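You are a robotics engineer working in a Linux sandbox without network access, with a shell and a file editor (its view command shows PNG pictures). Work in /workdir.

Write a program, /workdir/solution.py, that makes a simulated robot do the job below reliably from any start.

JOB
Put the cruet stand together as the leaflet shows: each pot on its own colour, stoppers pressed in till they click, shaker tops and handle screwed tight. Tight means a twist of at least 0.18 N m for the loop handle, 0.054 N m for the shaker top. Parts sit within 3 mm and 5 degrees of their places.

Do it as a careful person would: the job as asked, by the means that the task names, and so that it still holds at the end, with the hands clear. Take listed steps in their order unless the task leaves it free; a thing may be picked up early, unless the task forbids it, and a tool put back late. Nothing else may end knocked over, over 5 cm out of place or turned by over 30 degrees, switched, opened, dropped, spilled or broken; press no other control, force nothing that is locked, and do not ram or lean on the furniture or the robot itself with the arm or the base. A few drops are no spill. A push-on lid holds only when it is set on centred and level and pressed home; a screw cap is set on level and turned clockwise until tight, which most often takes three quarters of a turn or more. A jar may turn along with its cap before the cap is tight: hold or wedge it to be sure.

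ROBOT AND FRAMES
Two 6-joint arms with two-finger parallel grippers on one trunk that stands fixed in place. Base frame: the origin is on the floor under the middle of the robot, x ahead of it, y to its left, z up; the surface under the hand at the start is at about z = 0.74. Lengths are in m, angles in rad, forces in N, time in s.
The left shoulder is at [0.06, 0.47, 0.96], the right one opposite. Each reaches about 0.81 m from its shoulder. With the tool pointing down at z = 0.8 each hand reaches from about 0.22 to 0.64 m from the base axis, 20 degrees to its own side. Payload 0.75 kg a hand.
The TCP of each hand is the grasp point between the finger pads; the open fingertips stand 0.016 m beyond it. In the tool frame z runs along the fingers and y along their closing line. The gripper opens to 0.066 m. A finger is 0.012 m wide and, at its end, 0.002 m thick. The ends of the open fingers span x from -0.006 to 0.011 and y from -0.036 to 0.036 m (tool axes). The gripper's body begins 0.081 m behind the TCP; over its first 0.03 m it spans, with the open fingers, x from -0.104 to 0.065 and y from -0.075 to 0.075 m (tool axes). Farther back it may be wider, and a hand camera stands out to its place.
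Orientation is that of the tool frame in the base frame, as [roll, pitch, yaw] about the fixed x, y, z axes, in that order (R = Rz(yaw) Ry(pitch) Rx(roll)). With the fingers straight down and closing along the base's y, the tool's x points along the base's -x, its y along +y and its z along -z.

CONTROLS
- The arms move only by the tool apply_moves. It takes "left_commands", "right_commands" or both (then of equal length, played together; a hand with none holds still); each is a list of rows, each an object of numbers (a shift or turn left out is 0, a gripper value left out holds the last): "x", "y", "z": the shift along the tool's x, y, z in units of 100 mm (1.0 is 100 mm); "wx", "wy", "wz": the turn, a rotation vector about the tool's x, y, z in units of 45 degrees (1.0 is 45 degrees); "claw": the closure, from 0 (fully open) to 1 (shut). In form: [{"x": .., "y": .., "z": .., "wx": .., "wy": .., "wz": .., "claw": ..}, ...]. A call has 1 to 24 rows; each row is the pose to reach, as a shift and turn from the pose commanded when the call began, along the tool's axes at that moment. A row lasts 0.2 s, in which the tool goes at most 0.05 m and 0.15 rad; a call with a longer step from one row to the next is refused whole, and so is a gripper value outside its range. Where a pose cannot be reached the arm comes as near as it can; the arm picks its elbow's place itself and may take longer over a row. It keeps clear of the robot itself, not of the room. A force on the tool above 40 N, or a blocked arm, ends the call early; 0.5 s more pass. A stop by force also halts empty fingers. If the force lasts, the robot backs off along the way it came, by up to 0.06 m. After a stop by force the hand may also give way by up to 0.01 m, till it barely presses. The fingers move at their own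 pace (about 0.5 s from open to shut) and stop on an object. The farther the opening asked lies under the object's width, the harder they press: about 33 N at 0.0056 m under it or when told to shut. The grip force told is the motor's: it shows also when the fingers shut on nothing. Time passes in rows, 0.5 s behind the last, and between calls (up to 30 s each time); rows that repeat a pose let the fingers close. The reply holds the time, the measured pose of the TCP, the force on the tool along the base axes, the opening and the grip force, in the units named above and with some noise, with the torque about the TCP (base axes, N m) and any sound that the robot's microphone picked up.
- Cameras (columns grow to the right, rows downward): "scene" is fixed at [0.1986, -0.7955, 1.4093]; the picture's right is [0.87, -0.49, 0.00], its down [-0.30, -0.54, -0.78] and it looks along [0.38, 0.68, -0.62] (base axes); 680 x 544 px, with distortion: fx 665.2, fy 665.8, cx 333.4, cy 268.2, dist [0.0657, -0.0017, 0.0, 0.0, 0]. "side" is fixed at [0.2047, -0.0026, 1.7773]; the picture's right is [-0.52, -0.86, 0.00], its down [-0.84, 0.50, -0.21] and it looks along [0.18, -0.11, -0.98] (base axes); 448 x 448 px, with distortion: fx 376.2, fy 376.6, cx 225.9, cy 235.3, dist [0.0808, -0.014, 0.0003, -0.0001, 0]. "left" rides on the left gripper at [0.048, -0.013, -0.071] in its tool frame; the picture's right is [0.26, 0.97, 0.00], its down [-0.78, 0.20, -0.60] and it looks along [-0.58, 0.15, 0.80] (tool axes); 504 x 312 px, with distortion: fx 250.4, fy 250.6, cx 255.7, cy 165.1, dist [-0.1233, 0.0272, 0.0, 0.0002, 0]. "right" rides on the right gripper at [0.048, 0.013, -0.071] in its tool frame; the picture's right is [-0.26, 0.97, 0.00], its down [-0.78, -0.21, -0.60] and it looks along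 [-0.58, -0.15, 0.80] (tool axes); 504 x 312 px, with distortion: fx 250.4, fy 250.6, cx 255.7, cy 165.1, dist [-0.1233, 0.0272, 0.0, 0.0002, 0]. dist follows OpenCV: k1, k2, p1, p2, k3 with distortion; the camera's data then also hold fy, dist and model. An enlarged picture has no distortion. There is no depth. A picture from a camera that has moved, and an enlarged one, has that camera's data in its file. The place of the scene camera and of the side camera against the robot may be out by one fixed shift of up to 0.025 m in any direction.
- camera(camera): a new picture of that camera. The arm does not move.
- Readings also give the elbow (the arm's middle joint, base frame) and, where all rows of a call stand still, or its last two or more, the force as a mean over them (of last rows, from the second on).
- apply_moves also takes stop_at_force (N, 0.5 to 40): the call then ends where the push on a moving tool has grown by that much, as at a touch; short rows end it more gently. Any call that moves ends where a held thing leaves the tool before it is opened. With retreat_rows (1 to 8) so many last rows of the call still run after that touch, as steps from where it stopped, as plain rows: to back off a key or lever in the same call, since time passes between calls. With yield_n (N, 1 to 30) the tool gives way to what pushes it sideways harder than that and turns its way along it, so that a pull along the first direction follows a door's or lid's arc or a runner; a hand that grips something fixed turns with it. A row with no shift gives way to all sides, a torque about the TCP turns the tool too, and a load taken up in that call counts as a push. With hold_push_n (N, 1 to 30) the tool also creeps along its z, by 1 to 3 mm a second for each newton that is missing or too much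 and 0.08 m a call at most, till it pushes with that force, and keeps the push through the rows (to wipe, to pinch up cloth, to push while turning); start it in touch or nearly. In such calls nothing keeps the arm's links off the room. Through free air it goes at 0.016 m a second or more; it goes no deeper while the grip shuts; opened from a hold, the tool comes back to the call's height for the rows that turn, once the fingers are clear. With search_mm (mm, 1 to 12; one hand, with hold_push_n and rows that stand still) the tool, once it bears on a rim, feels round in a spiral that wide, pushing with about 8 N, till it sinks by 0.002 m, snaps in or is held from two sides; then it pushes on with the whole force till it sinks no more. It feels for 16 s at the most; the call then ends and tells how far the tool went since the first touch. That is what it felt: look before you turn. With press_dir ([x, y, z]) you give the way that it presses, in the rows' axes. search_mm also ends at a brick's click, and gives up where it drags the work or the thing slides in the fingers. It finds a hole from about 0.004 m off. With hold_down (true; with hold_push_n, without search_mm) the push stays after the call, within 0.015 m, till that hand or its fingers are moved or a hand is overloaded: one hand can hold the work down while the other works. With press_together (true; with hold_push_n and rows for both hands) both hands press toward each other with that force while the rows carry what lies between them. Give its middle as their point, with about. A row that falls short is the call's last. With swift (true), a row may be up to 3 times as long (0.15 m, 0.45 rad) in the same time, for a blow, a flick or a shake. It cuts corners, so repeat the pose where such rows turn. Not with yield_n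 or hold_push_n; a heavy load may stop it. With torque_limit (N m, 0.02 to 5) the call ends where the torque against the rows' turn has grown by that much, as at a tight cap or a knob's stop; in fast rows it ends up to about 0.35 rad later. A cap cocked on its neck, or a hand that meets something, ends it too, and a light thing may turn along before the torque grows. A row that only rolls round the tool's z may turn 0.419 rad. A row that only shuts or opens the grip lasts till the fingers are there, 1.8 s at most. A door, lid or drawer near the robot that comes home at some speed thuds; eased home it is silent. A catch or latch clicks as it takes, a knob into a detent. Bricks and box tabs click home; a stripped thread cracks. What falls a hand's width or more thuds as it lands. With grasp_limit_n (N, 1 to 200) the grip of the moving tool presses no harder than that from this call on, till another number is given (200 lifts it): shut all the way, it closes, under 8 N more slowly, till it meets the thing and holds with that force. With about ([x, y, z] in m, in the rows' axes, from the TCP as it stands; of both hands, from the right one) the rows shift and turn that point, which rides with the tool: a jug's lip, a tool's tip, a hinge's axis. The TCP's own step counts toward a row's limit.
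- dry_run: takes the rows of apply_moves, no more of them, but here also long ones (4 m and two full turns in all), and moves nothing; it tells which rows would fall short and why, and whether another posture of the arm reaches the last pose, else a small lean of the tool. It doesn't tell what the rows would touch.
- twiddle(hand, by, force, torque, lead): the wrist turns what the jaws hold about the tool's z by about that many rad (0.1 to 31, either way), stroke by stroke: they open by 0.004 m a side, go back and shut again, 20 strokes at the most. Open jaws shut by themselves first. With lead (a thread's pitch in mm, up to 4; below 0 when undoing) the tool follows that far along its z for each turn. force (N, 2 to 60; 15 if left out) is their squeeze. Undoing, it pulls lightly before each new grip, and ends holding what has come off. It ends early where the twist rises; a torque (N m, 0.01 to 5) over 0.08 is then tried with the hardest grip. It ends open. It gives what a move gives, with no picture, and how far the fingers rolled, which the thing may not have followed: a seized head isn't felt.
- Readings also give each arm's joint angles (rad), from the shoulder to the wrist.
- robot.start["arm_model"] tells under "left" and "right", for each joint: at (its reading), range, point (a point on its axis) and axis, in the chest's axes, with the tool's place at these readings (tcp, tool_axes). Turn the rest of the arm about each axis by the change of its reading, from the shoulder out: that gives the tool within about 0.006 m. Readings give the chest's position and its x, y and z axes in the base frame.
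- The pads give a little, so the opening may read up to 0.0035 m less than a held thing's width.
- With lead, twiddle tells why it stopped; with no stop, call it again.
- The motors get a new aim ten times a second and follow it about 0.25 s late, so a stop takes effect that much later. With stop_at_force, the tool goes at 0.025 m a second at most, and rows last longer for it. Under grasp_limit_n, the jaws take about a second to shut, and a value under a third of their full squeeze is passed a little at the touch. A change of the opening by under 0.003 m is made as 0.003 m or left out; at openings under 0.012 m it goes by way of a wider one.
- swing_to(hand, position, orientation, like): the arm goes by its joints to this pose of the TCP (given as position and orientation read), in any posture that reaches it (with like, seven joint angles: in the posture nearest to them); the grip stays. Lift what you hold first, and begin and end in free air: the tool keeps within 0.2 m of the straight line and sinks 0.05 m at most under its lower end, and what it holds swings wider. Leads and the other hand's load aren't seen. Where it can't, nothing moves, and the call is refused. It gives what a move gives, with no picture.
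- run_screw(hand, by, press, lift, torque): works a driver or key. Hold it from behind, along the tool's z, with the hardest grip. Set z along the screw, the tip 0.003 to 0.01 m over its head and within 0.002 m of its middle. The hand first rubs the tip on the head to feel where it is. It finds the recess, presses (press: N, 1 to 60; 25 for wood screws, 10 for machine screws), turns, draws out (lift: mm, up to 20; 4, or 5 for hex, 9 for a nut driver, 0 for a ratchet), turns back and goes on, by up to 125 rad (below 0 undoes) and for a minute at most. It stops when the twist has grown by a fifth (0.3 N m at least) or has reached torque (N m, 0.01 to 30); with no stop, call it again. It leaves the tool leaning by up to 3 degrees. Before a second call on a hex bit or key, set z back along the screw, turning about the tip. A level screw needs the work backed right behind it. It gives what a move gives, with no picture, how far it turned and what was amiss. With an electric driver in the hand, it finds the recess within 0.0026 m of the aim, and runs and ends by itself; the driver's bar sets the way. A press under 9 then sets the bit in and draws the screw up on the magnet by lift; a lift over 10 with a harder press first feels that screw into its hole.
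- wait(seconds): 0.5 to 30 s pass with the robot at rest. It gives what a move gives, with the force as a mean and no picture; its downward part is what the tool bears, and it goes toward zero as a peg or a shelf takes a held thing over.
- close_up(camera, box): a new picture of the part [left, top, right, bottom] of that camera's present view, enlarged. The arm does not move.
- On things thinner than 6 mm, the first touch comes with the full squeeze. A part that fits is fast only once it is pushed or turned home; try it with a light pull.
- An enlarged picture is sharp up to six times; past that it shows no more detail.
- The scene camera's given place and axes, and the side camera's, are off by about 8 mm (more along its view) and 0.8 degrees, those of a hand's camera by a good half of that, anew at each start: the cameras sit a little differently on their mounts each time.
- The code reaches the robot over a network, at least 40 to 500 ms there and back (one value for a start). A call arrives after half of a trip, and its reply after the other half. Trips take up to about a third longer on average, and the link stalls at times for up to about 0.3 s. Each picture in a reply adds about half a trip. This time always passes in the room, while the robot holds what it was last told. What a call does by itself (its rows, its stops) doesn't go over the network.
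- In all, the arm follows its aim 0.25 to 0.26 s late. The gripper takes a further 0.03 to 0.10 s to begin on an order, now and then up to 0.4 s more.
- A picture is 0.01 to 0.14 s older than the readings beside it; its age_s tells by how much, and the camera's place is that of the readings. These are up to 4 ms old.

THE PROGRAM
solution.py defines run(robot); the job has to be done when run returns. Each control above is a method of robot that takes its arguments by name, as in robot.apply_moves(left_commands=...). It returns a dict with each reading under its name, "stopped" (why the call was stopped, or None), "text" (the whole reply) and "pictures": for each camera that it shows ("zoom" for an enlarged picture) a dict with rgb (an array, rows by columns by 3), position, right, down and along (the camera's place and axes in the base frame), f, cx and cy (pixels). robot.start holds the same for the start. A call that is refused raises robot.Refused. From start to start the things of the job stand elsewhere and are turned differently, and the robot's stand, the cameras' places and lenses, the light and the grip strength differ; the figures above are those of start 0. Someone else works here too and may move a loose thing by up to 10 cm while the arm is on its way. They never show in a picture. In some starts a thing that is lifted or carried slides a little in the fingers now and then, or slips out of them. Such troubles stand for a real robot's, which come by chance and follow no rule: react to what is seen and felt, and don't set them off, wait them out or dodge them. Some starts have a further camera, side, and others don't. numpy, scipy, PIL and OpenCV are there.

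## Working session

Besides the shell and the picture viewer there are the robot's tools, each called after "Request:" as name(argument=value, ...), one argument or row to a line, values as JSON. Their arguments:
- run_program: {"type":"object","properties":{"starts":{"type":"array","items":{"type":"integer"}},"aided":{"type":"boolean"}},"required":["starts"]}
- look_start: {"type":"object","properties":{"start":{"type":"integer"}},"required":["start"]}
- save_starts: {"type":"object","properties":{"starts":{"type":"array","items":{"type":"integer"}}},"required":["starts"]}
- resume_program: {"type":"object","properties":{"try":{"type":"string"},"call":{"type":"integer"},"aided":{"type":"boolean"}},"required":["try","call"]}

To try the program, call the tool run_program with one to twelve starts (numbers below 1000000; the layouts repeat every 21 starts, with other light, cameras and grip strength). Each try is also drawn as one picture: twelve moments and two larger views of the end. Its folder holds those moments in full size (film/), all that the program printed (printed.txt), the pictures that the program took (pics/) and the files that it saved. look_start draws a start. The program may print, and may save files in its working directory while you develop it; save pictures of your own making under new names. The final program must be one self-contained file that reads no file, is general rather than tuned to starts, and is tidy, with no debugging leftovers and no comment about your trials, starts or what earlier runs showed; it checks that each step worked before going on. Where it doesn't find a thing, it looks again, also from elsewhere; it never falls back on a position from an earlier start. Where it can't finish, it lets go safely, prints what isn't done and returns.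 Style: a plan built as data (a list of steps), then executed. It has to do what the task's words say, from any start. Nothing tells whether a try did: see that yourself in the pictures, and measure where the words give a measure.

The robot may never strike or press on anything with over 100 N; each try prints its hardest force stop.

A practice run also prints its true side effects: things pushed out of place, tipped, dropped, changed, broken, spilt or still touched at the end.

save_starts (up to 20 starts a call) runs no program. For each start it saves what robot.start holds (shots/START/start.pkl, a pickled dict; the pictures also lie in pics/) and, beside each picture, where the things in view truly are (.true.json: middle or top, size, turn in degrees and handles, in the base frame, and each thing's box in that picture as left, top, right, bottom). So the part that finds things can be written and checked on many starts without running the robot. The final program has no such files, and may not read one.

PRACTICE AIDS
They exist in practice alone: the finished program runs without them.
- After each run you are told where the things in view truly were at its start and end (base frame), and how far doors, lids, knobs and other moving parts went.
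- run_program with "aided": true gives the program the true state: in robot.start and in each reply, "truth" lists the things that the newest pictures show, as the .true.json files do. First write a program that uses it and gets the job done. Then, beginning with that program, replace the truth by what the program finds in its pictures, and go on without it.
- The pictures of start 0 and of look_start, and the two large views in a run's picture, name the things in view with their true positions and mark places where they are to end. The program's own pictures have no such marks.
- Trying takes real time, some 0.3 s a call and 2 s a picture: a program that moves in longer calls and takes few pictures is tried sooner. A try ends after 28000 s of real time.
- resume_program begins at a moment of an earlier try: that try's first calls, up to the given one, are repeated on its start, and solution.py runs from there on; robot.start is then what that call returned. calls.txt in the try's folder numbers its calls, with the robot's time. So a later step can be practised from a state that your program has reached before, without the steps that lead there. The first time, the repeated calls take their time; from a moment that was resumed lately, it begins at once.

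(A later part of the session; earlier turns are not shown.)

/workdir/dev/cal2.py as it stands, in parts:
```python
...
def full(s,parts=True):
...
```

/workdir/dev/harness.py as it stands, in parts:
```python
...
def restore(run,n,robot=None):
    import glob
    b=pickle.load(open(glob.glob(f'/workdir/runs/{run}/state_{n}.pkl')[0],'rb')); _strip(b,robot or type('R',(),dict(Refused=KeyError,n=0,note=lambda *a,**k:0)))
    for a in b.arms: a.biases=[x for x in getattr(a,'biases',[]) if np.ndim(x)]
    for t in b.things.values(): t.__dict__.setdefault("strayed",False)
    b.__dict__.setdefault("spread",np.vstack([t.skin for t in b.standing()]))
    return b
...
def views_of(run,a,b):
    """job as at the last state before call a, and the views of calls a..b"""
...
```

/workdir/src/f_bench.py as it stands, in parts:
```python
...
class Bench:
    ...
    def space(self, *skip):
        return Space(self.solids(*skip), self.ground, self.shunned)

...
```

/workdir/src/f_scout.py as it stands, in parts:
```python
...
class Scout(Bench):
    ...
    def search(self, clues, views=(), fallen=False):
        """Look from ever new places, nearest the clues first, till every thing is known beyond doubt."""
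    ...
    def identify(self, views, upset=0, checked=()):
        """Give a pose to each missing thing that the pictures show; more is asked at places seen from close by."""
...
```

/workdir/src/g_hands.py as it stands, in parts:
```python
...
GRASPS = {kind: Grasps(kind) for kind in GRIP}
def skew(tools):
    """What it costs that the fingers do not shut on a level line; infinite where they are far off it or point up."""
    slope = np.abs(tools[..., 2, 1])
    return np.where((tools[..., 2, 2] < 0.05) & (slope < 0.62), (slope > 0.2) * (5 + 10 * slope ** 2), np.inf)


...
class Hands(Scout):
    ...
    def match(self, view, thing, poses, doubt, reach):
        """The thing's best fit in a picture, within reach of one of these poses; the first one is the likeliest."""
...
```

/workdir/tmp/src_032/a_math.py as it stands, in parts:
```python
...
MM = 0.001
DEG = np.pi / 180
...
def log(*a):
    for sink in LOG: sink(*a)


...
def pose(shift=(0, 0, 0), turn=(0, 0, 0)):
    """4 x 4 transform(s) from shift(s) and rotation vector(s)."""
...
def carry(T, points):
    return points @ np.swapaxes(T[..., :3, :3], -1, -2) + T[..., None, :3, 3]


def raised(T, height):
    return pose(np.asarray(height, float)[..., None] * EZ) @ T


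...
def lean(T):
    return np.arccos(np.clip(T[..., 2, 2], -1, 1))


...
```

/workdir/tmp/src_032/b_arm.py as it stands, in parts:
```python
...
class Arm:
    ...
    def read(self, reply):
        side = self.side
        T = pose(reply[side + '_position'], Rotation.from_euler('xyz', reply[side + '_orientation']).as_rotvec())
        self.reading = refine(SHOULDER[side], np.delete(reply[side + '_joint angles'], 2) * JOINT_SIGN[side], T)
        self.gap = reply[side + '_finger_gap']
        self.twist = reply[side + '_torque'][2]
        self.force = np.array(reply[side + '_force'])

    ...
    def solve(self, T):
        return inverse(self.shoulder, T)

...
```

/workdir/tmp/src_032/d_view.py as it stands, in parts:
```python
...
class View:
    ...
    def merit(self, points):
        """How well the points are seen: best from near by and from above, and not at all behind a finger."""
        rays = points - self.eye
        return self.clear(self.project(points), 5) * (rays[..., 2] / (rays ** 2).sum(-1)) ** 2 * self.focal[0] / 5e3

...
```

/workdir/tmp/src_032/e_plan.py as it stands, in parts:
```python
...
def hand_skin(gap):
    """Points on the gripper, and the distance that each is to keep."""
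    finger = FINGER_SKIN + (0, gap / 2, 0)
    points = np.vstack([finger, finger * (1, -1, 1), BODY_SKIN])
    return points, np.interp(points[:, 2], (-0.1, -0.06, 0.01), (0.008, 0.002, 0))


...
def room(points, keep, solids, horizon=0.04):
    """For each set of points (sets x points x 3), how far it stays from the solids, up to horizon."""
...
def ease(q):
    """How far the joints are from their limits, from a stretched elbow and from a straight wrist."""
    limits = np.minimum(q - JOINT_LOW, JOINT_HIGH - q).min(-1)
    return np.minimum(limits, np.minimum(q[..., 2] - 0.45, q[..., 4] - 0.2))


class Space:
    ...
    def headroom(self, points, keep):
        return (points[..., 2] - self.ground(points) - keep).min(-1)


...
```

```bash
cd /workdir; sed -n 185,197p runs/037_start35/log.txt | cut -c1-220; sed -n 193,205p runs/037_start41/log.txt | cut -c1-220; sed -n 470,508p runs/037_start24/log.txt | cut -c1-220; ls runs/037_start35 | head -50 | tr '\n' ' '; cat src/a_math.py | sed -n 1,154p
```

```text
[482 753] DROP vinegar cruet row 7 [650.65 -53.32 921.22] 24
[483 754] TROUBLE Lost('the vinegar cruet is not where it was expected') 
[487 758] search 0 missing ['vinegar cruet'] doubtful []
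[499 770]   found vinegar cruet 0.64 [685.02  26.76 760.59] 90
[499 770] search 1 missing [] doubtful []
[499 770] plan vinegar cruet direct inf pick inf put 0.1
[499 770] TROUBLE Trouble('no hand can take the vinegar cruet and move it as it has to be moved') 
[503 780] plan vinegar cruet direct inf pick inf put 0.1
[503 780] TROUBLE Trouble('no hand can take the vinegar cruet and move it as it has to be moved') 
[507 784] plan vinegar cruet direct inf pick inf put 0.1
[507 784] TROUBLE Trouble('no hand can take the vinegar cruet and move it as it has to be moved') 
[507 784] FAILED ('fit', 'vinegar cruet') no hand can take the vinegar cruet and move it as it has to be moved
[511 788] == station base
[475 672] DROP vinegar cruet row 7 [653.61   5.59 934.57] 27
[476 673] TROUBLE Lost('the vinegar cruet is not where it was expected') 
[480 677] search 0 missing ['vinegar cruet'] doubtful []
[495 706]   found vinegar cruet 0.56 [700.5  83.  761.2] 90
[495 706] search 1 missing [] doubtful []
[495 706] plan vinegar cruet direct inf pick inf put 0.1
[495 706] TROUBLE Trouble('no hand can take the vinegar cruet and move it as it has to be moved') 
[499 716] plan vinegar cruet direct inf pick inf put 0.1
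[499 716] TROUBLE Trouble('no hand can take the vinegar cruet and move it as it has to be moved') 
[503 719] plan vinegar cruet direct inf pick inf put 0.1
[503 719] TROUBLE Trouble('no hand can take the vinegar cruet and move it as it has to be moved') 
[503 719] FAILED ('fit', 'vinegar cruet') no hand can take the vinegar cruet and move it as it has to be moved
[507 723] == station base
[1262 2512]     bias right [0.79 0.79]
[1262 2512] peephole [0. 0. 0.] 0.78 from 0.78
[1264 2513]     far 0.59 after 0.59
[1264 2513] measure gallery sup 0.59 share 0.36  [-1.17 -0.76  0.1 ] [ 0.01 -0.   -1.09]
[1267 2518] probe [0. 0. 0.] from [-0.83 -0.55  1.64]
[1268 2519]   at [ -2.12  -0.45 -13.14] [-2.3 -7.5  0.1]
[1271 2523]   down [ 0.48  0.8  -0.24] [-0.9  1.   1.8]
[1277 2528]     either way 75 41
[1277 2528] measure crock sup 0.88 share 0.87  [ 1.41  0.49 -0.95] [-0.04  0.12 -0.55]
[1277 2528] sits crock [ 1.37  0.52 -0.95] 0.1
[1277 2528] == fit liner
[1277 2528] plan liner direct 0.9 pick 0.0 put 0.4
[1282 2544] measure liner sup 0.87 share 1.00  [ 0.4   0.51 -0.76] [-0.05 -0.31  0.06]
[1284 2546] review
[1290 2553] take liner left miss [ 1.47 -1.63  3.25] gap 34.3 of 52 at [0.42 2.5  5.53] tilt 10 q [-53.  28. 105. -13.  48.  95.] [-0.5 -0.1  2.2]
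[1294 2560] in_hand liner sup 0.84 share 0.90 [ 0.91  0.71 -0.16] [-0.96 -1.41  0.01]
[1294 2560]     bias left [-0.35  1.32]
[1294 2560] peephole [-10.   -17.32   0.  ] 0.72 from 0.68
[1297 2563]     either way 57 30
[1297 2563] measure crock sup 0.85 share 0.68  [ 0.94  1.68 -0.96] [0.02 0.25 0.09]
[1302 2569] probe [0. 0. 0.] from [ 0.4  -0.77  8.12]
[1305 2572]     push 3 [-0.88  3.04  4.31] [-0.6  1.5  0.7]
[1305 2572]   at [-0.87  3.09 -3.69] [-0.6  1.5  0.7]
[1311 2579]     push 8 [-0.51  2.42  2.19] [ 0.5 -1.3  5.8]
[1311 2579]   down [0.14 0.5  2.19] [ 0.5 -1.3  5.8]
[1317 2585]     bare -19
[1317 2585] measure liner sup 0.91 share 0.79  [-0.2   0.35 -0.48] [-0.43 -0.27  0.12]
[1317 2585] sits liner [ 0.01  0.42 -0.48] 0.5
[1317 2585] == fit lid
[1317 2585] plan lid direct inf pick inf put 0.2
[1317 2585] TROUBLE Trouble('no hand can take the lid and move it as it has to be moved') 
[1321 2591] plan lid direct inf pick inf put 0.2
[1321 2591] TROUBLE Trouble('no hand can take the lid and move it as it has to be moved') 
[1325 2596] plan lid direct inf pick inf put 0.2
[1325 2596] TROUBLE Trouble('no hand can take the lid and move it as it has to be moved') 
[1329 2602] plan lid direct inf pick inf put 0.2
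[1329 2602] TROUBLE Trouble('no hand can take the lid and move it as it has to be moved') 
[1329 2602] FAILED ('fit', 'lid') no hand can take the lid and move it as it has to be moved
[1333 2608] == station base
calls.txt film film.png log.txt pics printed.txt rec.pkl solution.py state_1032.pkl state_1103.pkl state_127.pkl state_280.pkl state_311.pkl state_392.pkl state_422.pkl state_468.pkl state_511.pkl state_544.pkl state_607.pkl state_635.pkl state_664.pkl state_740.pkl state_856.pkl state_886.pkl state_913.pkl state_974.pkl """Puts the cruet stand together, part by part, in the leaflet's order.

The hand cameras do all the seeing. Each part is known by its shape and colour, and its outline is fitted to the
edges in the pictures; pictures of the base from several postures first give the errors of both arms. PLAN, near
the end, lists the steps. Every step checks its result, and a step that fails is made good and tried again.
"""
import collections
import copy
import functools

import cv2
import numpy as np
from scipy import ndimage
from scipy.spatial import ConvexHull
from scipy.spatial.transform import Rotation

MM = 0.001
DEG = np.pi / 180
TABLE = 0.74
EY, EZ = np.eye(3)[1:]
AZIMUTHS = np.arange(36) * 10 * DEG


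LOG = []


def log(*a):
    for sink in LOG: sink(*a)


class Trouble(Exception):
    """A step did not work out; the text says what was seen or felt."""


class Lost(Trouble):
    """A thing has been moved, has slipped, or was mistaken; it has to be found again."""

    def __init__(self, thing):
        super().__init__('the %s is not where it was expected' % thing.name)
        self.thing = thing


# ------------------------------------------------------------------ geometry

def unit(v):
    v = np.asarray(v, float)
    return v / (np.linalg.norm(v, axis=-1, keepdims=True) + 1e-12)


def wrap(angle):
    return (angle + np.pi) % (2 * np.pi) - np.pi


def pose(shift=(0, 0, 0), turn=(0, 0, 0)):
    """4 x 4 transform(s) from shift(s) and rotation vector(s)."""
    shift, turn = np.broadcast_arrays(np.asarray(shift, float), np.asarray(turn, float))
    T = np.zeros(shift.shape[:-1] + (4, 4))
    T[..., :3, :3] = Rotation.from_rotvec(np.array(turn).reshape(-1, 3)).as_matrix().reshape(T[..., :3, :3].shape)
    T[..., :3, 3] = shift
    T[..., 3, 3] = 1
    return T


def spin(axis, angle):
    return pose(turn=np.asarray(angle, float)[..., None] * axis)


def nudge(six):
    return pose(six[..., :3], six[..., 3:])


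def gap_between(A, B):
    """Shift and rotation vector that lead from A to B, in A's axes."""
    D = np.linalg.inv(A) @ B
    turn = Rotation.from_matrix(D[..., :3, :3].reshape(-1, 3, 3)).as_rotvec()
    return np.concatenate([D[..., :3, 3], turn.reshape(D.shape[:-2] + (3,))], -1)


def carry(T, points):
    return points @ np.swapaxes(T[..., :3, :3], -1, -2) + T[..., None, :3, 3]


def raised(T, height):
    return pose(np.asarray(height, float)[..., None] * EZ) @ T


def heading(v):
    return np.arctan2(v[..., 1], v[..., 0])


def lean(T):
    return np.arccos(np.clip(T[..., 2, 2], -1, 1))


def plumb(T, point, height):
    """T stood upright at this height, with a point of it kept over the same spot."""
    return pose((*carry(T, point[None])[0, :2], height), EZ * heading(T[:3, 0]))


def leeway(T, frame, shifts, turns):
    """Covariance of a nudge of T, from spreads along (mm) and about (degrees) the axes of frame."""
    effect = gap_between(T, frame @ nudge(np.eye(6) * 1e-4) @ np.linalg.inv(frame) @ T) / 1e-4
    spread = np.r_[np.broadcast_to(shifts, 3) * MM, np.broadcast_to(turns, 3) * DEG]
    return effect.T * spread ** 2 @ effect


def tool_pose(point, azimuth, tilt=0.0, roll=0.0):
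    """Fingers down, swung by tilt toward azimuth; with no roll the camera is on the trailing side."""
    return pose(point) @ spin(EZ, azimuth) @ spin(EY, np.pi - np.asarray(tilt)) @ spin(EZ, roll)


# ---------------------------------------------------------------- kinematics

SHOULDER = {'left': np.array([0.06, 0.47, 0.96]), 'right': np.array([0.06, -0.47, 0.96])}
JOINT_SIGN = {'left': np.array([-1, 1, 1, -1, 1, -1]), 'right': np.ones(6)}
UPPER_ARM, ELBOW_CRANK, FOREARM, HAND = 0.30585, 0.19595, 0.3, 0.1997
JOINT_LOW = np.array([-2.0, -1.6, 0.2, -2.8, -1.7, -2.82])
JOINT_HIGH = np.array([2.0, 1.22, 2.55, 2.8, 2.05, 2.82])


def forward(shoulder, q):
    """Tool pose, and each joint's axis and a point on it."""
    q = np.asarray(q, float)
    waist = pose(shoulder, q[..., :1] * EZ)
    upper = waist @ spin(EY, q[..., 1] + ELBOW_CRANK)
    elbow = upper @ pose(UPPER_ARM * EZ, (q[..., 2:3] - ELBOW_CRANK) * EY)
    forearm = elbow @ pose(FOREARM * EZ, q[..., 3:4] * EZ)
    wrist = forearm @ spin(EY, q[..., 4])
    tool = wrist @ pose(HAND * EZ, q[..., 5:] * EZ)
    links = (waist, 2), (upper, 1), (elbow, 1), (forearm, 2), (wrist, 1), (tool, 2)
    return tool, np.stack([T[..., :3, k] for T, k in links], -2), np.stack([T[..., :3, 3] for T, _ in links], -2)


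def refine(shoulder, q, T):
    """Rounded joint readings, sharpened by the tool pose T that was read with them."""
    tool, axes, points = forward(shoulder, q)
    J = np.hstack([np.cross(axes, tool[:3, 3] - points), axes])
    miss = (gap_between(tool, T).reshape(2, 3) @ tool[:3, :3].T).ravel()
    weighted = J * np.repeat([100, 3], 3)
    return q + np.linalg.solve(weighted @ J.T + 0.5 * np.eye(6), weighted @ miss)


def inverse(shoulder, T):
    """Joint angles with the elbow up and the wrist bent forward; the elbow reads 0 where T is too far."""
    w = T[..., :3, 3] - HAND * T[..., :3, 2] - shoulder
    cosine = ((w * w).sum(-1) - UPPER_ARM ** 2 - FOREARM ** 2) / (2 * UPPER_ARM * FOREARM)
    bend = np.arccos(np.clip(cosine, -1, 1))
    waist = heading(w)
    upper = (np.arctan2(np.hypot(w[..., 0], w[..., 1]), w[..., 2])
             - np.arctan2(FOREARM * np.sin(bend), UPPER_ARM + FOREARM * np.cos(bend)))
    M = spin(EY, -upper - bend) @ spin(EZ, -waist) @ T
    return np.stack([waist, upper - ELBOW_CRANK, np.where(cosine < 1, bend + ELBOW_CRANK, 0),
                     np.arctan2(M[..., 1, 2], M[..., 0, 2]), np.arccos(np.clip(M[..., 2, 2], -1, 1)),
                     np.arctan2(M[..., 2, 1], -M[..., 2, 0])], -1)
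```

```bash
cd /workdir; cat > tmp/t52.py <<'EOF'
import sys; sys.path[:0]=['/workdir/dev']
from harness import *
import g_hands, e_plan
for run,n,name in (('037_start35',511,'vinegar cruet'),('037_start41',507,'vinegar cruet'),('037_start24',1333,'lid')):
    import glob
    ns=sorted(int(f.split('_')[-1][:-4]) for f in glob.glob(f'/workdir/runs/{run}/state_*.pkl'))
    n=min(k for k in ns if k>=n)
    j=restore(run,n); t=j.things[name]; j.shunned=[]
    print(run,n,t.middle*1e3,t.pose[:3,2],'base',j.base.pose[:3,3],'back',j.back)
    g=GRASPS[t.kind]; tools=t.pose@g.tools
    ok=g.usable&np.isfinite(skew(tools)); print(' usable',ok.sum())
    for arm in j.arms:
        q=arm.solve(tools[ok]); m=ease(q); m2=ease(arm.solve(raised(tools[ok],.03)))
        print('  ',arm.side,'reach at all',(q[:,2]>0).sum(),'ease>0',(m>0).sum(),'both',(np.minimum(m,m2)>0).sum(),'best',m.max(), 'elbow max',q[:,2].max())
        able=np.minimum(m,m2)>-.2
        T=tools[ok][able]; W=np.broadcast_to(g.widths[:,None],ok.shape)[ok][able]
        sp=j.space(t)
        for Ti,w,mm in list(zip(T,W,np.minimum(m,m2)[able]))[:12]:
            skin,keep=hand_skin(w+.008)
            print('     w %.0f ease %.2f tilt %.0f head %.1f room %.1f'%(w*1e3,mm,180-lean(Ti)/DEG,1e3*sp.headroom(carry(Ti,skin),2*keep),1e3*room(carry(Ti,skin)[None],keep,sp.solids,.025)[0]))
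EOF
python3 tmp/t52.py
```

```text
037_start35 511 [685.02  26.76 760.59] [0.51 0.86 0.  ] base [ 0.39 -0.05  0.74] back 0.7645284728626148
 usable 959
   left reach at all 0 ease>0 0 both 0 best -0.45 elbow max 0.0
   right reach at all 0 ease>0 0 both 0 best -0.45 elbow max 0.0
037_start41 507 [700.5  83.  761.2] [0.4  0.92 0.01] base [ 0.43 -0.09  0.74] back 0.7287406356739492
 usable 959
   left reach at all 0 ease>0 0 both 0 best -0.45 elbow max 0.0
   right reach at all 0 ease>0 0 both 0 best -0.45 elbow max 0.0
037_start24 1333 [694.11 -25.04 751.39] [-0.19  0.77 -0.6 ] base [ 0.39 -0.05  0.74] back 0.7132349572096021
 usable 1363
   left reach at all 0 ease>0 0 both 0 best -0.45 elbow max 0.0
   right reach at all 0 ease>0 0 both 0 best -0.45 elbow max 0.0
```

```bash
cd /workdir; grep -n "DROP collar" runs/037_start32/log.txt; awk '/DROP collar/{f=1} f{print}' runs/037_start32/log.txt | cut -c1-170 | head -90; cat tmp/t51.py; cat src/c_shape.py | sed -n 1,187p
```

```text
48:[169 303] DROP collar row 8 [396.41 472.91 882.48] 6
[169 303] DROP collar row 8 [396.41 472.91 882.48] 6
[170 304] TROUBLE Lost('the collar is not where it was expected') 
[174 308] search 0 missing ['collar'] doubtful []
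[185 321]   found collar 0.32 [264.91 331.13 750.1 ] 91
[185 321] search 1 missing [] doubtful [('collar', np.float64(0.32), True)]
[192 335]   found collar 0.48 [196.56 253.87 755.66] 72
[192 335] search 2 missing [] doubtful []
[192 335] plan collar direct inf pick 10.3 put 0.1
[192 335]   staged 21.9 [0.35 0.1  0.75]
[196 368]     far 0.12 after 0.13
[196 368] measure collar sup 0.13 share 1.00  [ 0.31 -8.64  0.14] [-0.81  0.1   0.23]
[196 368] TROUBLE Lost('the collar is not where it was expected') 
[200 373] search 0 missing ['collar'] doubtful []
[211 389]   found collar 0.28 [209.03 282.63 749.82] 91
[211 389] search 1 missing [] doubtful [('collar', np.float64(0.28), True)]
[217 402]   found collar 0.35 [191.04 338.02 757.47] 17
[217 402] search 2 missing [] doubtful [('collar', np.float64(0.35), True)]
[223 434]   found collar 0.30 [299.31 -75.39 755.98] 15
[223 434] search 3 missing [] doubtful [('collar', np.float64(0.3), True)]
[233 485]   found collar 0.30 [ 273.12 -120.55  757.63] 153
[233 485] search 4 missing [] doubtful [('collar', np.float64(0.3), True)]
[239 514] search 5 missing ['collar'] doubtful []
[249 551] search 6 missing ['collar'] doubtful []
[259 592]   found collar 0.47 [234.56 530.21 749.97] 90
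[259 592] plan collar direct inf pick 0.6 put 0.1
[259 592]   staged 14.7 [0.35 0.1  0.75]
[264 632]     far 0.29 after 0.31
[264 632] measure collar sup 0.31 share 1.00  [ 8.73 -1.37 -0.01] [-0.1   4.22 -0.  ]
[264 632] TROUBLE Lost('the collar is not where it was expected') 
[268 636] search 0 missing ['collar'] doubtful []
[279 648] search 1 missing ['collar'] doubtful []
[289 662]   found collar 0.40 [484.88 433.06 753.57] 68
[289 662] search 2 missing [] doubtful [('collar', np.float64(0.4), True)]
[296 708]   found collar 0.37 [496.25 668.77 756.44] 138
[296 708] search 3 missing [] doubtful [('collar', np.float64(0.37), True)]
[303 751]   found collar 0.35 [609.84 500.18 756.94] 38
[303 751] search 4 missing [] doubtful [('collar', np.float64(0.35), True)]
[309 789]   found collar 0.30 [564.39 492.17 758.68] 124
[309 789] search 5 missing [] doubtful [('collar', np.float64(0.3), True)]
[315 827]   found collar 0.29 [613.45 529.03 759.85] 22
[315 827] search 6 missing [] doubtful [('collar', np.float64(0.29), True)]
[321 868]   found collar 0.28 [235.09 402.12 753.86] 104
[321 868] plan collar direct inf pick 0.8 put 0.1
[321 868]   staged 9.2 [0.35 0.1  0.75]
[325 905]     far 0.31 after 0.27
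[325 905] measure collar sup 0.27 share 1.00  [-5.05 -1.41  1.07] [0.84 1.14 0.2 ]
[325 905] TROUBLE Lost('the collar is not where it was expected') 
[325 905] FAILED ('fit', 'collar') the collar is not where it was expected
import sys; sys.path[:0]=['/workdir/dev']
from harness import *
j,views=views_of('037_start32',174,325)
c=j.things['collar']; c.pose=None; sh=c.shape
for v in views: 
    m=v.merit(np.array([[.483,.435,.75]]))[0]
    if m>.05: print(v.number,'%.2f'%m,end=' | ')
print()
rest=[r for r in sh.rests() if lies(r)][0]
first=[v for v in views if v.number<=185]
for name,vs in (('first',first),('289',[v for v in views if 268<=v.number<=289]),('296',[v for v in views if 268<=v.number<=296])):
  for shape in (sh,sh.polished()):
    import f_scout; f_scout.seen_as=lambda t,T:shape
    T,s=j.examine(vs,c,pose((.483,.435,TABLE))@rest)
    print(name,shape.shiny,'%.2f'%s,'tint %.2f'%tinted(vs,carry(T,sh.core),'metal').mean(),carry(T,sh.middle[None])[0]*1e3,'%.0f %.0f'%(lean(T)/DEG,heading(T[:3,2])/DEG))
for poses in attitudes('collar',1):
    sc,P=Atlas(first).peaks(sh,poses,300); d=np.linalg.norm(carry(P,sh.middle[None])[:,0,:2]-(.483,.435),axis=1); k=d.argmin()
    r=sc*standout(first,sh,P,'metal'); print('lean %.0f'%(lean(poses[0])/DEG),'rank',k,(r>r[k]).sum(),'d %.0f'%(d[k]*1e3),sc[k],sc[0])
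ims=[cv2.resize(v.rgb,(504,313))[...,::-1] for v in views if v.merit(np.array([[.483,.435,.75]]))[0]>.05][:9]
ims+=[ims[0]*0]*(-len(ims)%3); cv2.imwrite('tmp/m.png',np.vstack([np.hstack(ims[i:i+3]) for i in range(0,len(ims),3)]))
from b_arm import *


# -------------------------------------------------------------------- shapes

def thinned(rows, count):
    """About count of the rows, evenly spread but with no regular stride."""
    return rows[np.arange(len(rows)) * 0.618034 % 1 * len(rows) < count]


class Shape:
    """Turned pieces, each a profile of (radius, height) in mm that runs from the foot outward and up.

    A piece is (profile, frame, creases): creases lists the corners that show as a line."""

    def __init__(self, *pieces, lines=(), solids=(), step=1.6):
        self.shiny, self.round, self.flat = False, len(pieces) == 1, len(pieces) > 2
        rows, cones = [], []
        for profile, frame, creases in pieces:
            profile = np.array(profile, float)
            run = np.diff(profile, axis=0)
            normal = unit(run[:, ::-1] * (1, -1))
            closed = np.allclose(profile[0], profile[-1])
            for i, ((r, z), (dr, dz)) in enumerate(zip(profile, run)):
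                cones.append(np.r_[frame[:3, 3], frame[:3, 2], np.array([r, z, dr, dz]) * MM])
                convex = run[i - 1, 0] * dz - run[i - 1, 1] * dr > 0
                if r > 0 and (i or closed) and (convex or i in creases):
                    a = np.linspace(0, 2 * np.pi, int(2 * np.pi * r / step) + 6, endpoint=False)
                    rows.append(self.edge(frame, a, (r, z), None, normal[i - 1], normal[i], 0, i in creases))
                if normal[i, 0] > 0.05:
                    count = int(round(np.hypot(dr, dz) / step))
                    for t in (np.arange(count) + 0.5) / max(count, 1):
                        rows.append(self.edge(frame, np.arange(48) * np.pi / 24, profile[i] + t * run[i],
                                              unit(run[i]), normal[i], normal[i], np.pi / 48, False))
        for a, b in np.array(lines, float).reshape(-1, 2, 3):
            points = np.linspace(a, b, int(np.linalg.norm(b - a) / step) + 2)[1:-1] * MM
            rows.append(np.hstack([points, np.tile(np.r_[unit(b - a), EZ, EZ, 2], (len(points), 1))]))
        rows = np.vstack(rows)
        self.points, self.tangents, self.faces = rows[:, :3], rows[:, 3:6], rows[:, 6:12].reshape(-1, 2, 3)
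        self.crease, self.ruled = rows[:, 12] > 0, rows[:, 12] > 1
        self.levels = (self.faces * self.points[:, None]).sum(2)
        self.cones = np.array(cones)
        self.middle = EZ * (self.points[:, 2].min() + self.points[:, 2].max()) / 2
        self.radius = np.linalg.norm(self.points - self.middle, axis=1).max()
        walls = self.cones[self.cones[:, 9] > 1.1 * MM]
        self.solids = np.vstack([walls, np.reshape(solids, (-1, 10))])
        self.skin = self.points[np.unique(np.round(self.points / (self.radius / 6)), axis=0, return_index=True)[1]]
        inward = np.where(self.ruled[:, None], self.middle - self.points, -self.faces.sum(1))
        self.core = thinned(self.points + min(4 * MM, self.radius / 5) * unit(inward), 24)

    @staticmethod
    def edge(frame, a, at, along, before, after, half, crease):
        def swept(v, angle):
            return np.stack([v[0] * np.cos(angle), v[0] * np.sin(angle), v[1] + 0 * angle], 1) @ frame[:3, :3].T
        tangent = swept((1, 0), a + np.pi / 2) if along is None else swept(along, a)
        return np.hstack([swept(at, a) * MM + frame[:3, 3], tangent, swept(before, a - half),
                          swept(after, a + half), np.full((len(a), 1), crease)])

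    def outline(self, eye, up):
        """Points and tangents of the edges that show from eye, in the shape's own frame."""
        facing = self.faces @ eye - self.levels
        front = facing > 0
        marked = (front[:, 0] != front[:, 1]) | (self.crease & front.any(1))
        if self.shiny:
            # Where polished metal mirrors the table it hardly shows; what shows is the part that mirrors the room.
            bright = front & (2 * facing * (self.faces @ up) > ((eye - self.points) @ up)[:, None])
            marked = (bright[:, 0] != bright[:, 1]) | self.ruled
        pick = thinned(np.flatnonzero(marked), 600)
        pick = pick[~self.hides(eye, self.points[pick] + 0.15 * MM * unit(self.faces[pick].sum(1)))]
        return self.points[pick], self.tangents[pick]

    def rests(self):
        """The poses in which the shape can stay put on the table, with its middle over the origin."""
        if self.flat:
            return [np.eye(4)]
        section = (self.points - self.middle)[:, ::2]
        hull, poses = section[ConvexHull(section).vertices], []
        for a, b in zip(hull, np.roll(hull, 1, 0)):
            along = unit(b - a)
            down = unit(a - (a @ along) * along)
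            if down[0] > -1e-3 and a @ along < -2 * MM and b @ along > 2 * MM:
                poses.append(pose((0, 0, a @ down), EY * np.arctan2(down[0], -down[1])) @ pose(-self.middle))
        return sorted(poses, key=lean)

    def leaning(self, angle):
        """The shape tipped by this angle, with its middle over the origin and its lowest point on the table."""
        T = spin(EY, angle) @ pose(-self.middle)
        return raised(T, -carry(T, self.points)[:, 2].min())

    def polished(self):
        twin = copy.copy(self)
        twin.shiny = True
        return twin

    def hides(self, eye, points):
        length = np.linalg.norm(points - eye, axis=1)[:, None]
        ray = (points - eye) / length
        start, axis = eye - self.cones[:, :3], self.cones[:, 3:6]
        r0, z0, dr, dz = self.cones[:, 6:].T
        height, climb = (start * axis).sum(1), ray @ axis.T
        u0, u1 = r0 * dz + dr * (height - z0), dr * climb
        rr, rd, dd = (start ** 2).sum(1) - height ** 2, ray @ start.T - height * climb, 1 - climb ** 2
        a, b, c = dz ** 2 * dd - u1 ** 2, dz ** 2 * rd - u0 * u1, dz ** 2 * rr - u0 ** 2
        flat = np.abs(dz) < 1e-9
        square = np.where(flat, 0, b * b - a * c)
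        hit = np.zeros(len(points), bool)
        for sign in (1, -1):
            t = (sign * np.sqrt(np.abs(square)) - b) / np.where(np.abs(a) < 1e-20, 1e-20, a)
            r, z = np.sqrt(np.abs(rr + 2 * t * rd + t * t * dd)) - r0, height + t * climb - z0
            share = (r * dr + z * dz) / (dr * dr + dz * dz)
            hit |= ((square >= 0) & (t > 0) & (t < length - 0.5 * MM) & (np.abs(share - 0.5) <= 0.5)
                    & (np.abs(r * dz - z * dr) < 1e-8)).any(1)
        return hit


def piece(profile, creases=(), at=(0, 0, 0), turn=(0, 0, 0)):
    return profile, pose(np.array(at) * MM, turn), creases


def rod(start, end, radius):
    way = np.subtract(end, start)
    return np.r_[np.array(start) * MM, unit(way), radius * MM, 0, 0, np.linalg.norm(way) * MM]


def around(index, radius=56.0):
    return radius * np.cos(index * np.pi / 3), radius * np.sin(index * np.pi / 3), 0


def finger_skin():
    """Points round a finger, in the tool frame and counted from its pad."""
    sections = np.array([(-75, -27, 36, 9, 35), (-57, -27, 39, 8, 32), (-48, -25, 30, 8, 29), (-34, -20, 24.5, 6, 22),
                         (-8, -10.5, 15, 4, 11), (16, -4, 7.5, 1.5, 2.5)])
    points = []
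    for z in np.r_[-75:-8:9, -8:17:4]:
        back, front, inner, outer = (np.interp(z, sections[:, 0], column) for column in sections.T[1:])
        across = np.interp((0, 0.1, 0.3, 0.55, 0.8, 0.98, 1), (0, 1), (back, front))
        points += [(x, y, z) for x, y in zip(across, np.r_[inner, outer * np.array([0.7, 1, 1, 1, 0.75]), 1.5])]
    return np.array(points) * MM


FINGER_SKIN = finger_skin()
# The finger as the camera sees it: two convex pieces between three rings of corners.
FINGER_RINGS = np.array([[(-5, 0, 16), (-3, 2.5, 16), (8, 2.5, 16), (7, 0, 16)],
                         [(-12, 2, -14), (-8, 12, -14), (14, 17, -14), (16, 1, -14)],
                         [(-25, 6, -52), (-20, 29, -52), (24, 34, -52), (28, 8, -52)]]) * MM
FINGER_FACES = [ConvexHull(np.vstack(FINGER_RINGS[k:k + 2])).equations for k in range(2)]
WELLS = ('brown', 'green', 'white', 'yellow', 'black', 'red')
WELL_RADIUS = (22.2, 22.2, 19.2, 19.2, 19.2, 22.2)
LOOP_HEIGHT = 117
BOARD = np.array([(99.8, 25.8, 9.5), (-99.8, 25.8, 9.5), (-99.8, -25.8, 9.5), (99.8, -25.8, 9.5)])
# Place along the board, radius and height of the rest's peg and of its sockets.
KNOBS = ((-76.2, 3.8, 29.5), (-24, 10.9, 22), (26, 10.9, 22), (76, 10.9, 22))
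TUBE = np.stack([21 + 4 * np.cos(np.arange(21) * np.pi / 10), 4 * np.sin(np.arange(21) * np.pi / 10)], 1).round(9)
SHAPES = {
    'base': Shape(piece([(0, 0), (85.45, 0), (85.45, 11), (84.45, 12), (0, 12)]),
                  piece([(4, 12), (4, 73), (3, 74), (0, 74)]),
                  *[piece([(r + 1.4, 16), (r + 0.1, 14), (0, 14)], (1,), around(i)) for i, r in enumerate(WELL_RADIUS)],
                  step=2.5),
    'gallery': Shape(piece([(0, 0), (10.5, 0), (10.5, 19.2), (9.7, 20), (5.4, 20), (4.6, 19.2), (4.6, 2)], (5,)),
                     *[piece([(r + 0.3, 0), (r + 2.65, 0), (r + 2.65, 7.3), (r + 2.45, 7.5), (r + 0.9, 7.5),
                              (r + 0.3, 6.9), (r + 0.3, 0)], (), around(i)) for i, r in enumerate(WELL_RADIUS)],
                     lines=[carry(spin(EZ, i * np.pi / 3), np.array([(10, y, 7), (53 - r, y, 7)]))
                            for i, r in enumerate(WELL_RADIUS) for y in (-2.8, 2.8)],
                     solids=[rod((0, 0, 3.5), np.add(around(i, 36), (0, 0, 3.5)), 3.5) for i in range(6)], step=2.5),
    'collar': Shape(piece([(4.6, 1.3), (5.9, 0), (9.15, 0), (10, 0.85), (10, 29.15), (9.15, 30), (5.9, 30), (4.6, 28.7),
                           (4.6, 1.3)], (0, 3, 4, 7)), step=1.2),
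    'cruet': Shape(piece([(0, 0), (20.3, 0), (21.1, 0.8), (21.1, 69), (10.95, 91.6), (10.95, 107.4), (10.35, 108),
                          (8, 108), (7.1, 107.1), (7.1, 80)], (8,))),
    'shaker': Shape(piece([(0, 0), (16.9, 0), (18.1, 1.2), (18.1, 51.8), (17.2, 52.6), (14.3, 52.6), (14.3, 60),
                           (13.3, 61), (11.4, 61), (11.1, 60.7), (11.1, 30)], (9,))),
    'crock': Shape(piece([(0, 0), (17.1, 0), (18.1, 1), (18.1, 51.7), (17.8, 52), (15.5, 52), (14.75, 51.25),
                          (14.75, 4)], (6,))),
    'liner': Shape(piece([(0, 0), (12.85, 0), (14.1, 1.25), (14.1, 42), (18, 42), (18, 50.6), (17.6, 51), (12.15, 51),
                          (11, 49.85), (11, 4)], (8,))),
    'lid': Shape(piece([(0, 0), (10.2, 0), (10.2, 6.4), (18.1, 6.4), (18.1, 8.9), (5.3, 11), (7.1, 14.3), (7.1, 23.4),
                        (3.9, 27), (0, 27)], (8,)), step=1.2),
    'top': Shape(piece([(0, 0), (18.05, 0), (18.05, 10.15), (15.6, 16.4), (10.1, 20), (0, 20)], (3, 4)), step=1.2),
    'stopper': Shape(piece([(0, 0), (4.9, 0), (6.35, 1.45), (6.35, 11.1), (9.75, 11.1), (10.45, 11.8), (10.45, 14.1),
                            (9.75, 14.8), (7.1, 14.8), (10, 20.1), (10, 30.1), (6.2, 35), (0, 35)], (11,)), step=1),
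    'handle': Shape(piece([(0, 0), (12, 0), (12.2, 0.2), (12.2, 4.8), (12, 5), (8.5, 5), (6.55, 96), (0, 96)]),
                    piece(TUBE, (), (0, 0, LOOP_HEIGHT), EY * np.pi / 2),
                    solids=[rod((-4, 0, LOOP_HEIGHT), (4, 0, LOOP_HEIGHT), 22)]),
    'rest': Shape(*[piece([(r, 9.5), (r, h), (7, h), (7, 9.5)], (1, 2), (x, 0, 0)) for x, r, h in KNOBS[1:]],
                  *[piece([(r, 9.5), (r, h), (0, h)], (), (x, 0, 0)) for x, r, h in KNOBS[:1]],
                  lines=np.stack([BOARD, np.roll(BOARD, 1, 0)], 1), step=2.5,
                  solids=[rod((-100, y, 5), (100, y, 5), 5.5) for y in np.linspace(-21.5, 21.5, 6)]),
}
```

```bash
cd /workdir; time python3 tmp/t51.py
```

```text
178 0.53 | 180 0.34 | 254 0.22 | 282 0.63 | 284 0.39 | 292 3.84 | 296 2.45 | 
first False 0.45 tint 0.83 [482.53 436.3  749.81] 89 155
first True 0.33 tint 0.77 [481.41 437.59 750.09] 89 -21
289 False 0.47 tint 0.86 [483.86 434.53 749.84] 89 -26
289 True 0.34 tint 0.84 [483.63 436.7  749.89] 89 -29
296 False 0.49 tint 0.86 [482.99 435.32 749.92] 89 156
296 True 0.29 tint 0.82 [483.81 436.68 750.05] 91 152
lean 0 rank 26 10 d 6 0.14141521 0.3649713
lean 90 rank 64 31 d 16 0.22651646 0.48681742
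real	0m4.577s
user	0m4.695s
sys	0m0.080s
```

View /workdir/tmp/m.png

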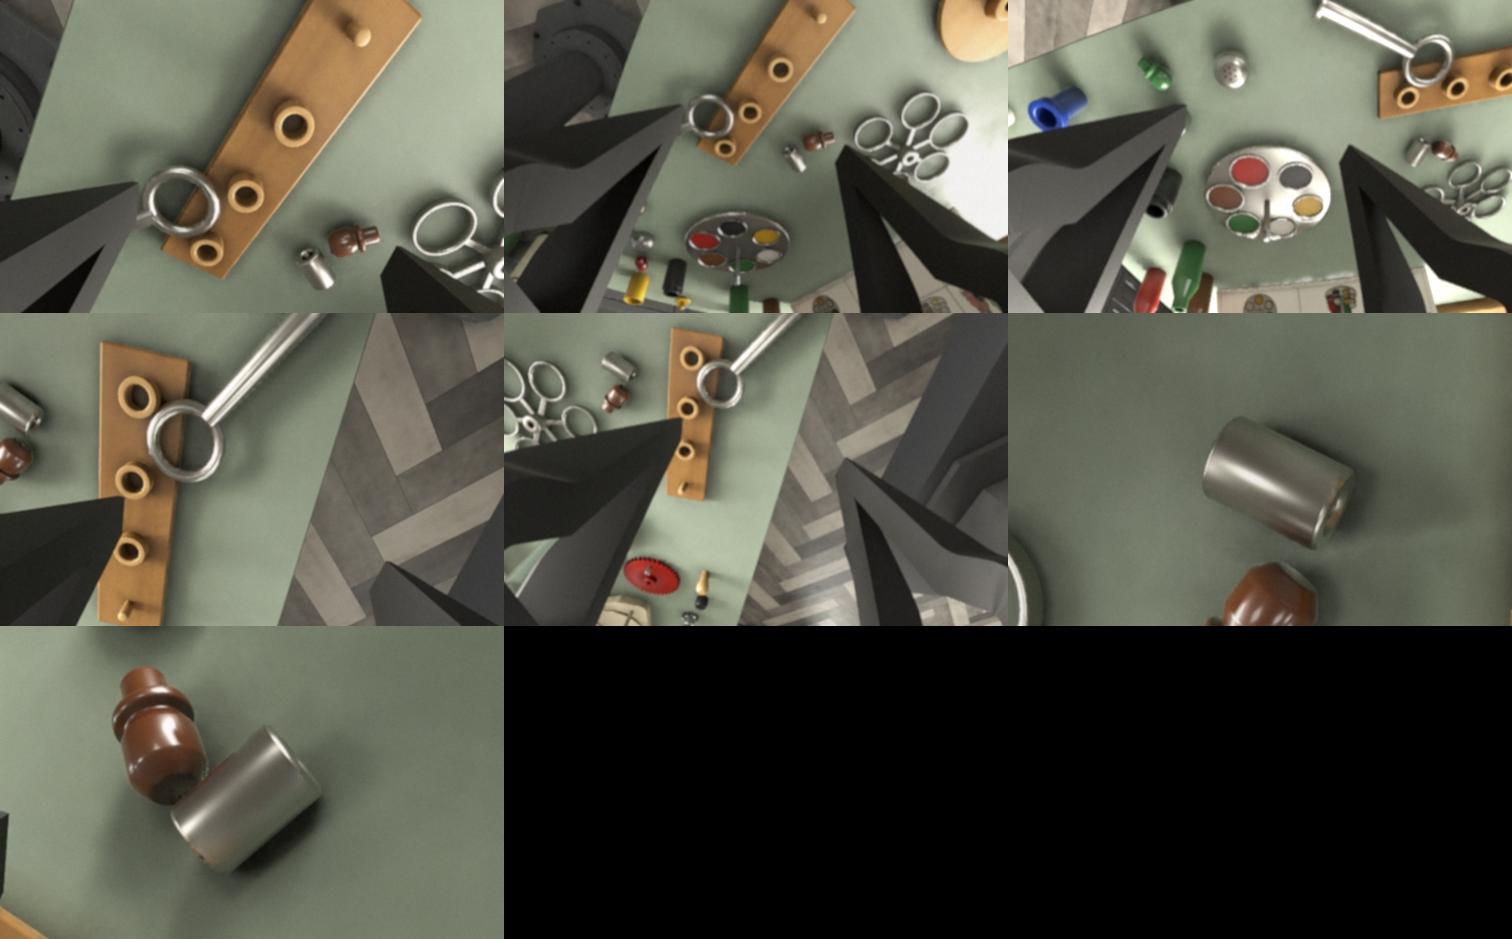

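```bash
cd /workdir; cat > dev/falls.py <<'EOF'
"""offline benchmark: first search pictures after each deliberate drop -> is the thing found at the right place?"""
import sys; sys.path[:0]=['/workdir/dev']
from harness import *
import re,glob,f_scout
def cases():
    out=[]
    for d in sorted(glob.glob('/workdir/runs/037_start*')+glob.glob('/workdir/runs/029_start*')):
        L=open(d+'/log.txt').read().split('\n')
        for i,l in enumerate(L):
            m=re.match(r'\[(\d+) \d+\] DROP (.+?) (row \d+ )?\[(.*?)\]',l)
            if not m: continue
            name=m[2]; a=b=truth=None; clue=np.array(m[4].split(),float)*MM
            for l2 in L[i+1:]:
                n=int(l2[1:].split()[0]) if l2.startswith('[') else 0
                if 'search 0' in l2 and a is None: a=n
                if 'search 1' in l2 and b is None: b=n
                f=re.search(r'found %s [\d.]+ \[(.*?)\] (\d+)'%name,l2)
                if f: truth=np.array(f[1].split(),float)*MM,int(f[2])
                if 'take '+name in l2 or 'pick inf' in l2: break
                if 'FAILED' in l2 or 'DROP' in l2: truth=None; break
            if d.endswith('037_start32') and name=='collar': truth=np.array([.483,.435,.75]),90
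            if a and b and truth: out.append((d.split('/')[-1],name,a,b,clue,truth))
    return out
if __name__=='__main__':
    C=cases(); part=int(sys.argv[1])
    for run,name,a,b,clue,(truth,ln) in C[part::2]:
        j,views=views_of(run,a,b); t=j.things[name]
        for o in j.things.values():
            if o.pose is None: o.pose=pose((3,0,0))
        t.pose=None; t.strayed=True; t.fitted=False; j.clue=pose(clue); t0=time.time()
        seen_by=sum(v.merit(truth[None])[0] for v in views)
        j.identify(views,int(sys.argv[2]),np.full((1,3),np.inf))
        d=np.inf if t.pose is None else np.linalg.norm(t.middle-truth)*1e3
        print(run,a,name,'lean',ln,'seen %.2f'%seen_by,'OK' if d<12 else 'none' if t.pose is None else 'WRONG','' if t.pose is None else '%.2f %s %.0f'%(t.sup,(t.middle*1e3).round(),lean(t.pose)/DEG),'t %.0f'%(time.time()-t0),flush=True)
EOF
(python3 dev/falls.py 0 1 > tmp/a.txt 2>&1 & python3 dev/falls.py 1 1 > tmp/b.txt 2>&1; wait); cat tmp/a.txt tmp/b.txt | sort > tmp/falls_0.txt; cat tmp/falls_0.txt
```

```text
                    ~~~~~~~~^^^^^
                    ~~~~~~~~^^^^^
            ~~~~~~~~^^^^^^^^^
            ~~~~~~~~^^^^^^^^^
           ~~~~~~~~~~~~~~~~~~~~~~~~~~~~~~~~~~~~~~~~~^^^
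           ~~~~~~~~~~~~~~~~~~~~~~~~~~~~~~~~~~~~~~~~~^^^
    f=open(glob.glob(f'/workdir/runs/{run}/rec.pkl')[0],'rb'); out=[]
    f=open(glob.glob(f'/workdir/runs/{run}/rec.pkl')[0],'rb'); out=[]
    for name,k,r in rec.read(run):
    for name,k,r in rec.read(run):
    j,views=views_of(run,a,b); t=j.things[name]
    j,views=views_of(run,a,b); t=j.things[name]
  File "/workdir/dev/falls.py", line 27, in <module>
  File "/workdir/dev/falls.py", line 27, in <module>
  File "/workdir/dev/harness.py", line 43, in views_of
  File "/workdir/dev/harness.py", line 43, in views_of
  File "/workdir/dev/rec.py", line 28, in read
  File "/workdir/dev/rec.py", line 28, in read
IndexError: list index out of range
IndexError: list index out of range
Traceback (most recent call last):
Traceback (most recent call last):
```

```bash
cd /workdir; ls runs/*/rec.pkl | tr '\n' ' '; df -h /workdir | tail -1; sed -i "s#+glob.glob('/workdir/runs/029_start\*')##" dev/falls.py; (python3 dev/falls.py 0 1 > tmp/a.txt 2>&1 & python3 dev/falls.py 1 1 > tmp/b.txt 2>&1; wait); cat tmp/a.txt tmp/b.txt | sort > tmp/falls_0.txt; cat tmp/falls_0.txt
```

```text
runs/008_start0/rec.pkl runs/009_start21/rec.pkl runs/009_start22/rec.pkl runs/009_start23/rec.pkl runs/009_start24/rec.pkl runs/009_start25/rec.pkl runs/009_start26/rec.pkl runs/009_start27/rec.pkl runs/009_start28/rec.pkl runs/009_start29/rec.pkl runs/009_start30/rec.pkl runs/009_start31/rec.pkl runs/010_start32/rec.pkl runs/010_start33/rec.pkl runs/010_start34/rec.pkl runs/010_start35/rec.pkl runs/010_start36/rec.pkl runs/010_start37/rec.pkl runs/010_start38/rec.pkl runs/010_start39/rec.pkl runs/010_start40/rec.pkl runs/010_start41/rec.pkl runs/011_start42/rec.pkl runs/011_start45/rec.pkl runs/011_start54/rec.pkl runs/012_start60/rec.pkl runs/012_start63/rec.pkl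 runs/013_start60/rec.pkl runs/013_start63/rec.pkl runs/014_start60/rec.pkl runs/014_start63/rec.pkl runs/015_start63/rec.pkl runs/016_start60/rec.pkl runs/016_start63/rec.pkl runs/016_start81/rec.pkl runs/016_start84/rec.pkl runs/017_start63/rec.pkl runs/018_start60/rec.pkl runs/019_start60/rec.pkl runs/020_start60/rec.pkl runs/021_start60/rec.pkl runs/022_start60/rec.pkl runs/023_start60/rec.pkl runs/024_start22/rec.pkl runs/026_start43/rec.pkl runs/026_start48/rec.pkl runs/026_start62/rec.pkl runs/026_start66/rec.pkl runs/027_start51/rec.pkl runs/028_start55/rec.pkl runs/028_start69/rec.pkl runs/030_start107/rec.pkl runs/030_start112/rec.pkl runs/030_start117/rec.pkl runs/030_start123/rec.pkl runs/031_start124/rec.pkl runs/031_start130/rec.pkl runs/031_start136/rec.pkl runs/031_start141/rec.pkl runs/031_start142/rec.pkl runs/031_start143/rec.pkl runs/035_start169/rec.pkl runs/035_start176/rec.pkl runs/036_start23/rec.pkl runs/036_start31/rec.pkl runs/037_start24/rec.pkl runs/037_start27/rec.pkl runs/037_start32/rec.pkl runs/037_start35/rec.pkl runs/037_start38/rec.pkl runs/037_start41/rec.pkl /dev/vda        252G  5.9G   76G   8% /
037_start24 1205 crock lean 89 seen 1.81 OK 0.64 [ 316. -129.  757.] 89 t 3
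037_start24 1350 handle lean 99 seen 3.08 OK 0.39 [377. 298. 756.] 99 t 6
037_start24 161 salt shaker lean 0 seen 2.72 OK 0.65 [ 309. -101.  771.] 0 t 4
037_start24 295 collar lean 1 seen 3.24 OK 0.52 [ 526. -177.  755.] 1 t 2
037_start24 442 oil cruet lean 0 seen 4.20 OK 0.50 [ 326. -203.  794.] 0 t 6
037_start24 627 sauce cruet lean 0 seen 4.48 OK 0.58 [ 408. -257.  794.] 0 t 6
037_start24 754 vinegar stopper lean 92 seen 2.90 OK 0.55 [440. 193. 750.] 92 t 4
037_start27 1059 lid lean 1 seen 2.58 OK 0.63 [ 498. -234.  753.] 1 t 2
037_start27 1125 handle lean 98 seen 2.92 OK 0.34 [442. 312. 756.] 97 t 4
037_start27 256 gallery lean 0 seen 1.45 OK 0.55 [638. 271. 750.] 0 t 2
037_start27 404 vinegar cruet lean 91 seen 0.92 OK 0.61 [ 703. -141.  760.] 91 t 5
037_start27 530 oil stopper lean 91 seen 3.42 OK 0.53 [332. 199. 750.] 91 t 2
037_start27 621 sauce stopper lean 94 seen 2.73 OK 0.56 [330. 105. 750.] 94 t 2
037_start27 747 pepper shaker lean 90 seen 2.51 OK 0.49 [ 599. -151.  758.] 90 t 4
037_start27 839 first top lean 0 seen 3.28 OK 0.49 [ 356. -156.  749.] 0 t 0
037_start27 973 liner lean 0 seen 3.04 OK 0.45 [506. -16. 765.] 0 t 4
037_start32 174 collar lean 90 seen 0.87 WRONG 0.32 [265. 331. 750.] 91 t 2
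037_start35 1051 handle lean 99 seen 2.88 OK 0.41 [348.  99. 753.] 98 t 6
037_start35 192 sauce stopper lean 91 seen 3.44 OK 0.52 [401. -90. 750.] 92 t 2
037_start35 350 gallery lean 0 seen 3.21 OK 0.60 [661. 227. 750.] 0 t 2
037_start35 487 vinegar cruet lean 90 seen 1.20 OK 0.64 [685.  27. 761.] 90 t 5
037_start35 562 oil stopper lean 91 seen 3.84 OK 0.58 [302. 185. 750.] 91 t 2
037_start35 687 pepper shaker lean 90 seen 2.32 OK 0.34 [ 390. -196.  759.] 90 t 5
037_start35 759 first top lean 179 seen 0.00 none  t 0
037_start35 929 liner lean 85 seen 2.98 OK 0.54 [ 354. -162.  756.] 85 t 4
037_start35 991 lid lean 1 seen 1.64 OK 0.59 [ 535. -182.  753.] 1 t 2
037_start38 1032 crock lean 180 seen 3.91 OK 0.66 [ 585. -163.  766.] 180 t 4
037_start38 1220 lid lean 129 seen 1.85 OK 0.57 [ 453. -266.  751.] 129 t 2
037_start38 219 collar lean 90 seen 3.95 OK 0.62 [678. 149. 750.] 90 t 2
037_start38 372 oil cruet lean 0 seen 2.10 OK 0.55 [ 690. -184.  793.] 0 t 5
037_start38 742 vinegar stopper lean 91 seen 2.67 OK 0.61 [390.  32. 750.] 91 t 3
037_start38 806 salt shaker lean 0 seen 2.73 OK 0.76 [ 400. -225.  770.] 0 t 4
037_start38 933 second top lean 180 seen 1.29 OK 0.61 [ 440. -228.  750.] 180 t 0
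037_start41 1030 first top lean 158 seen 2.29 OK 0.37 [358. -12. 749.] 179 t 0
037_start41 1211 liner lean 84 seen 3.77 OK 0.62 [ 328. -172.  756.] 84 t 4
037_start41 1343 handle lean 91 seen 2.24 OK 0.48 [422. 189. 750.] 91 t 8
037_start41 139 lid lean 128 seen 2.83 OK 0.64 [ 344. -131.  751.] 128 t 2
037_start41 276 gallery lean 0 seen 1.56 OK 0.54 [523.  77. 750.] 0 t 2
037_start41 480 vinegar cruet lean 90 seen 0.00 OK 0.56 [700.  83. 761.] 90 t 5
037_start41 555 oil stopper lean 152 seen 0.00 none  t 3
037_start41 823 sauce stopper lean 93 seen 3.02 OK 0.64 [321. 214. 750.] 93 t 2
037_start41 942 pepper shaker lean 90 seen 3.29 OK 0.62 [ 573. -148.  758.] 90 t 4
```

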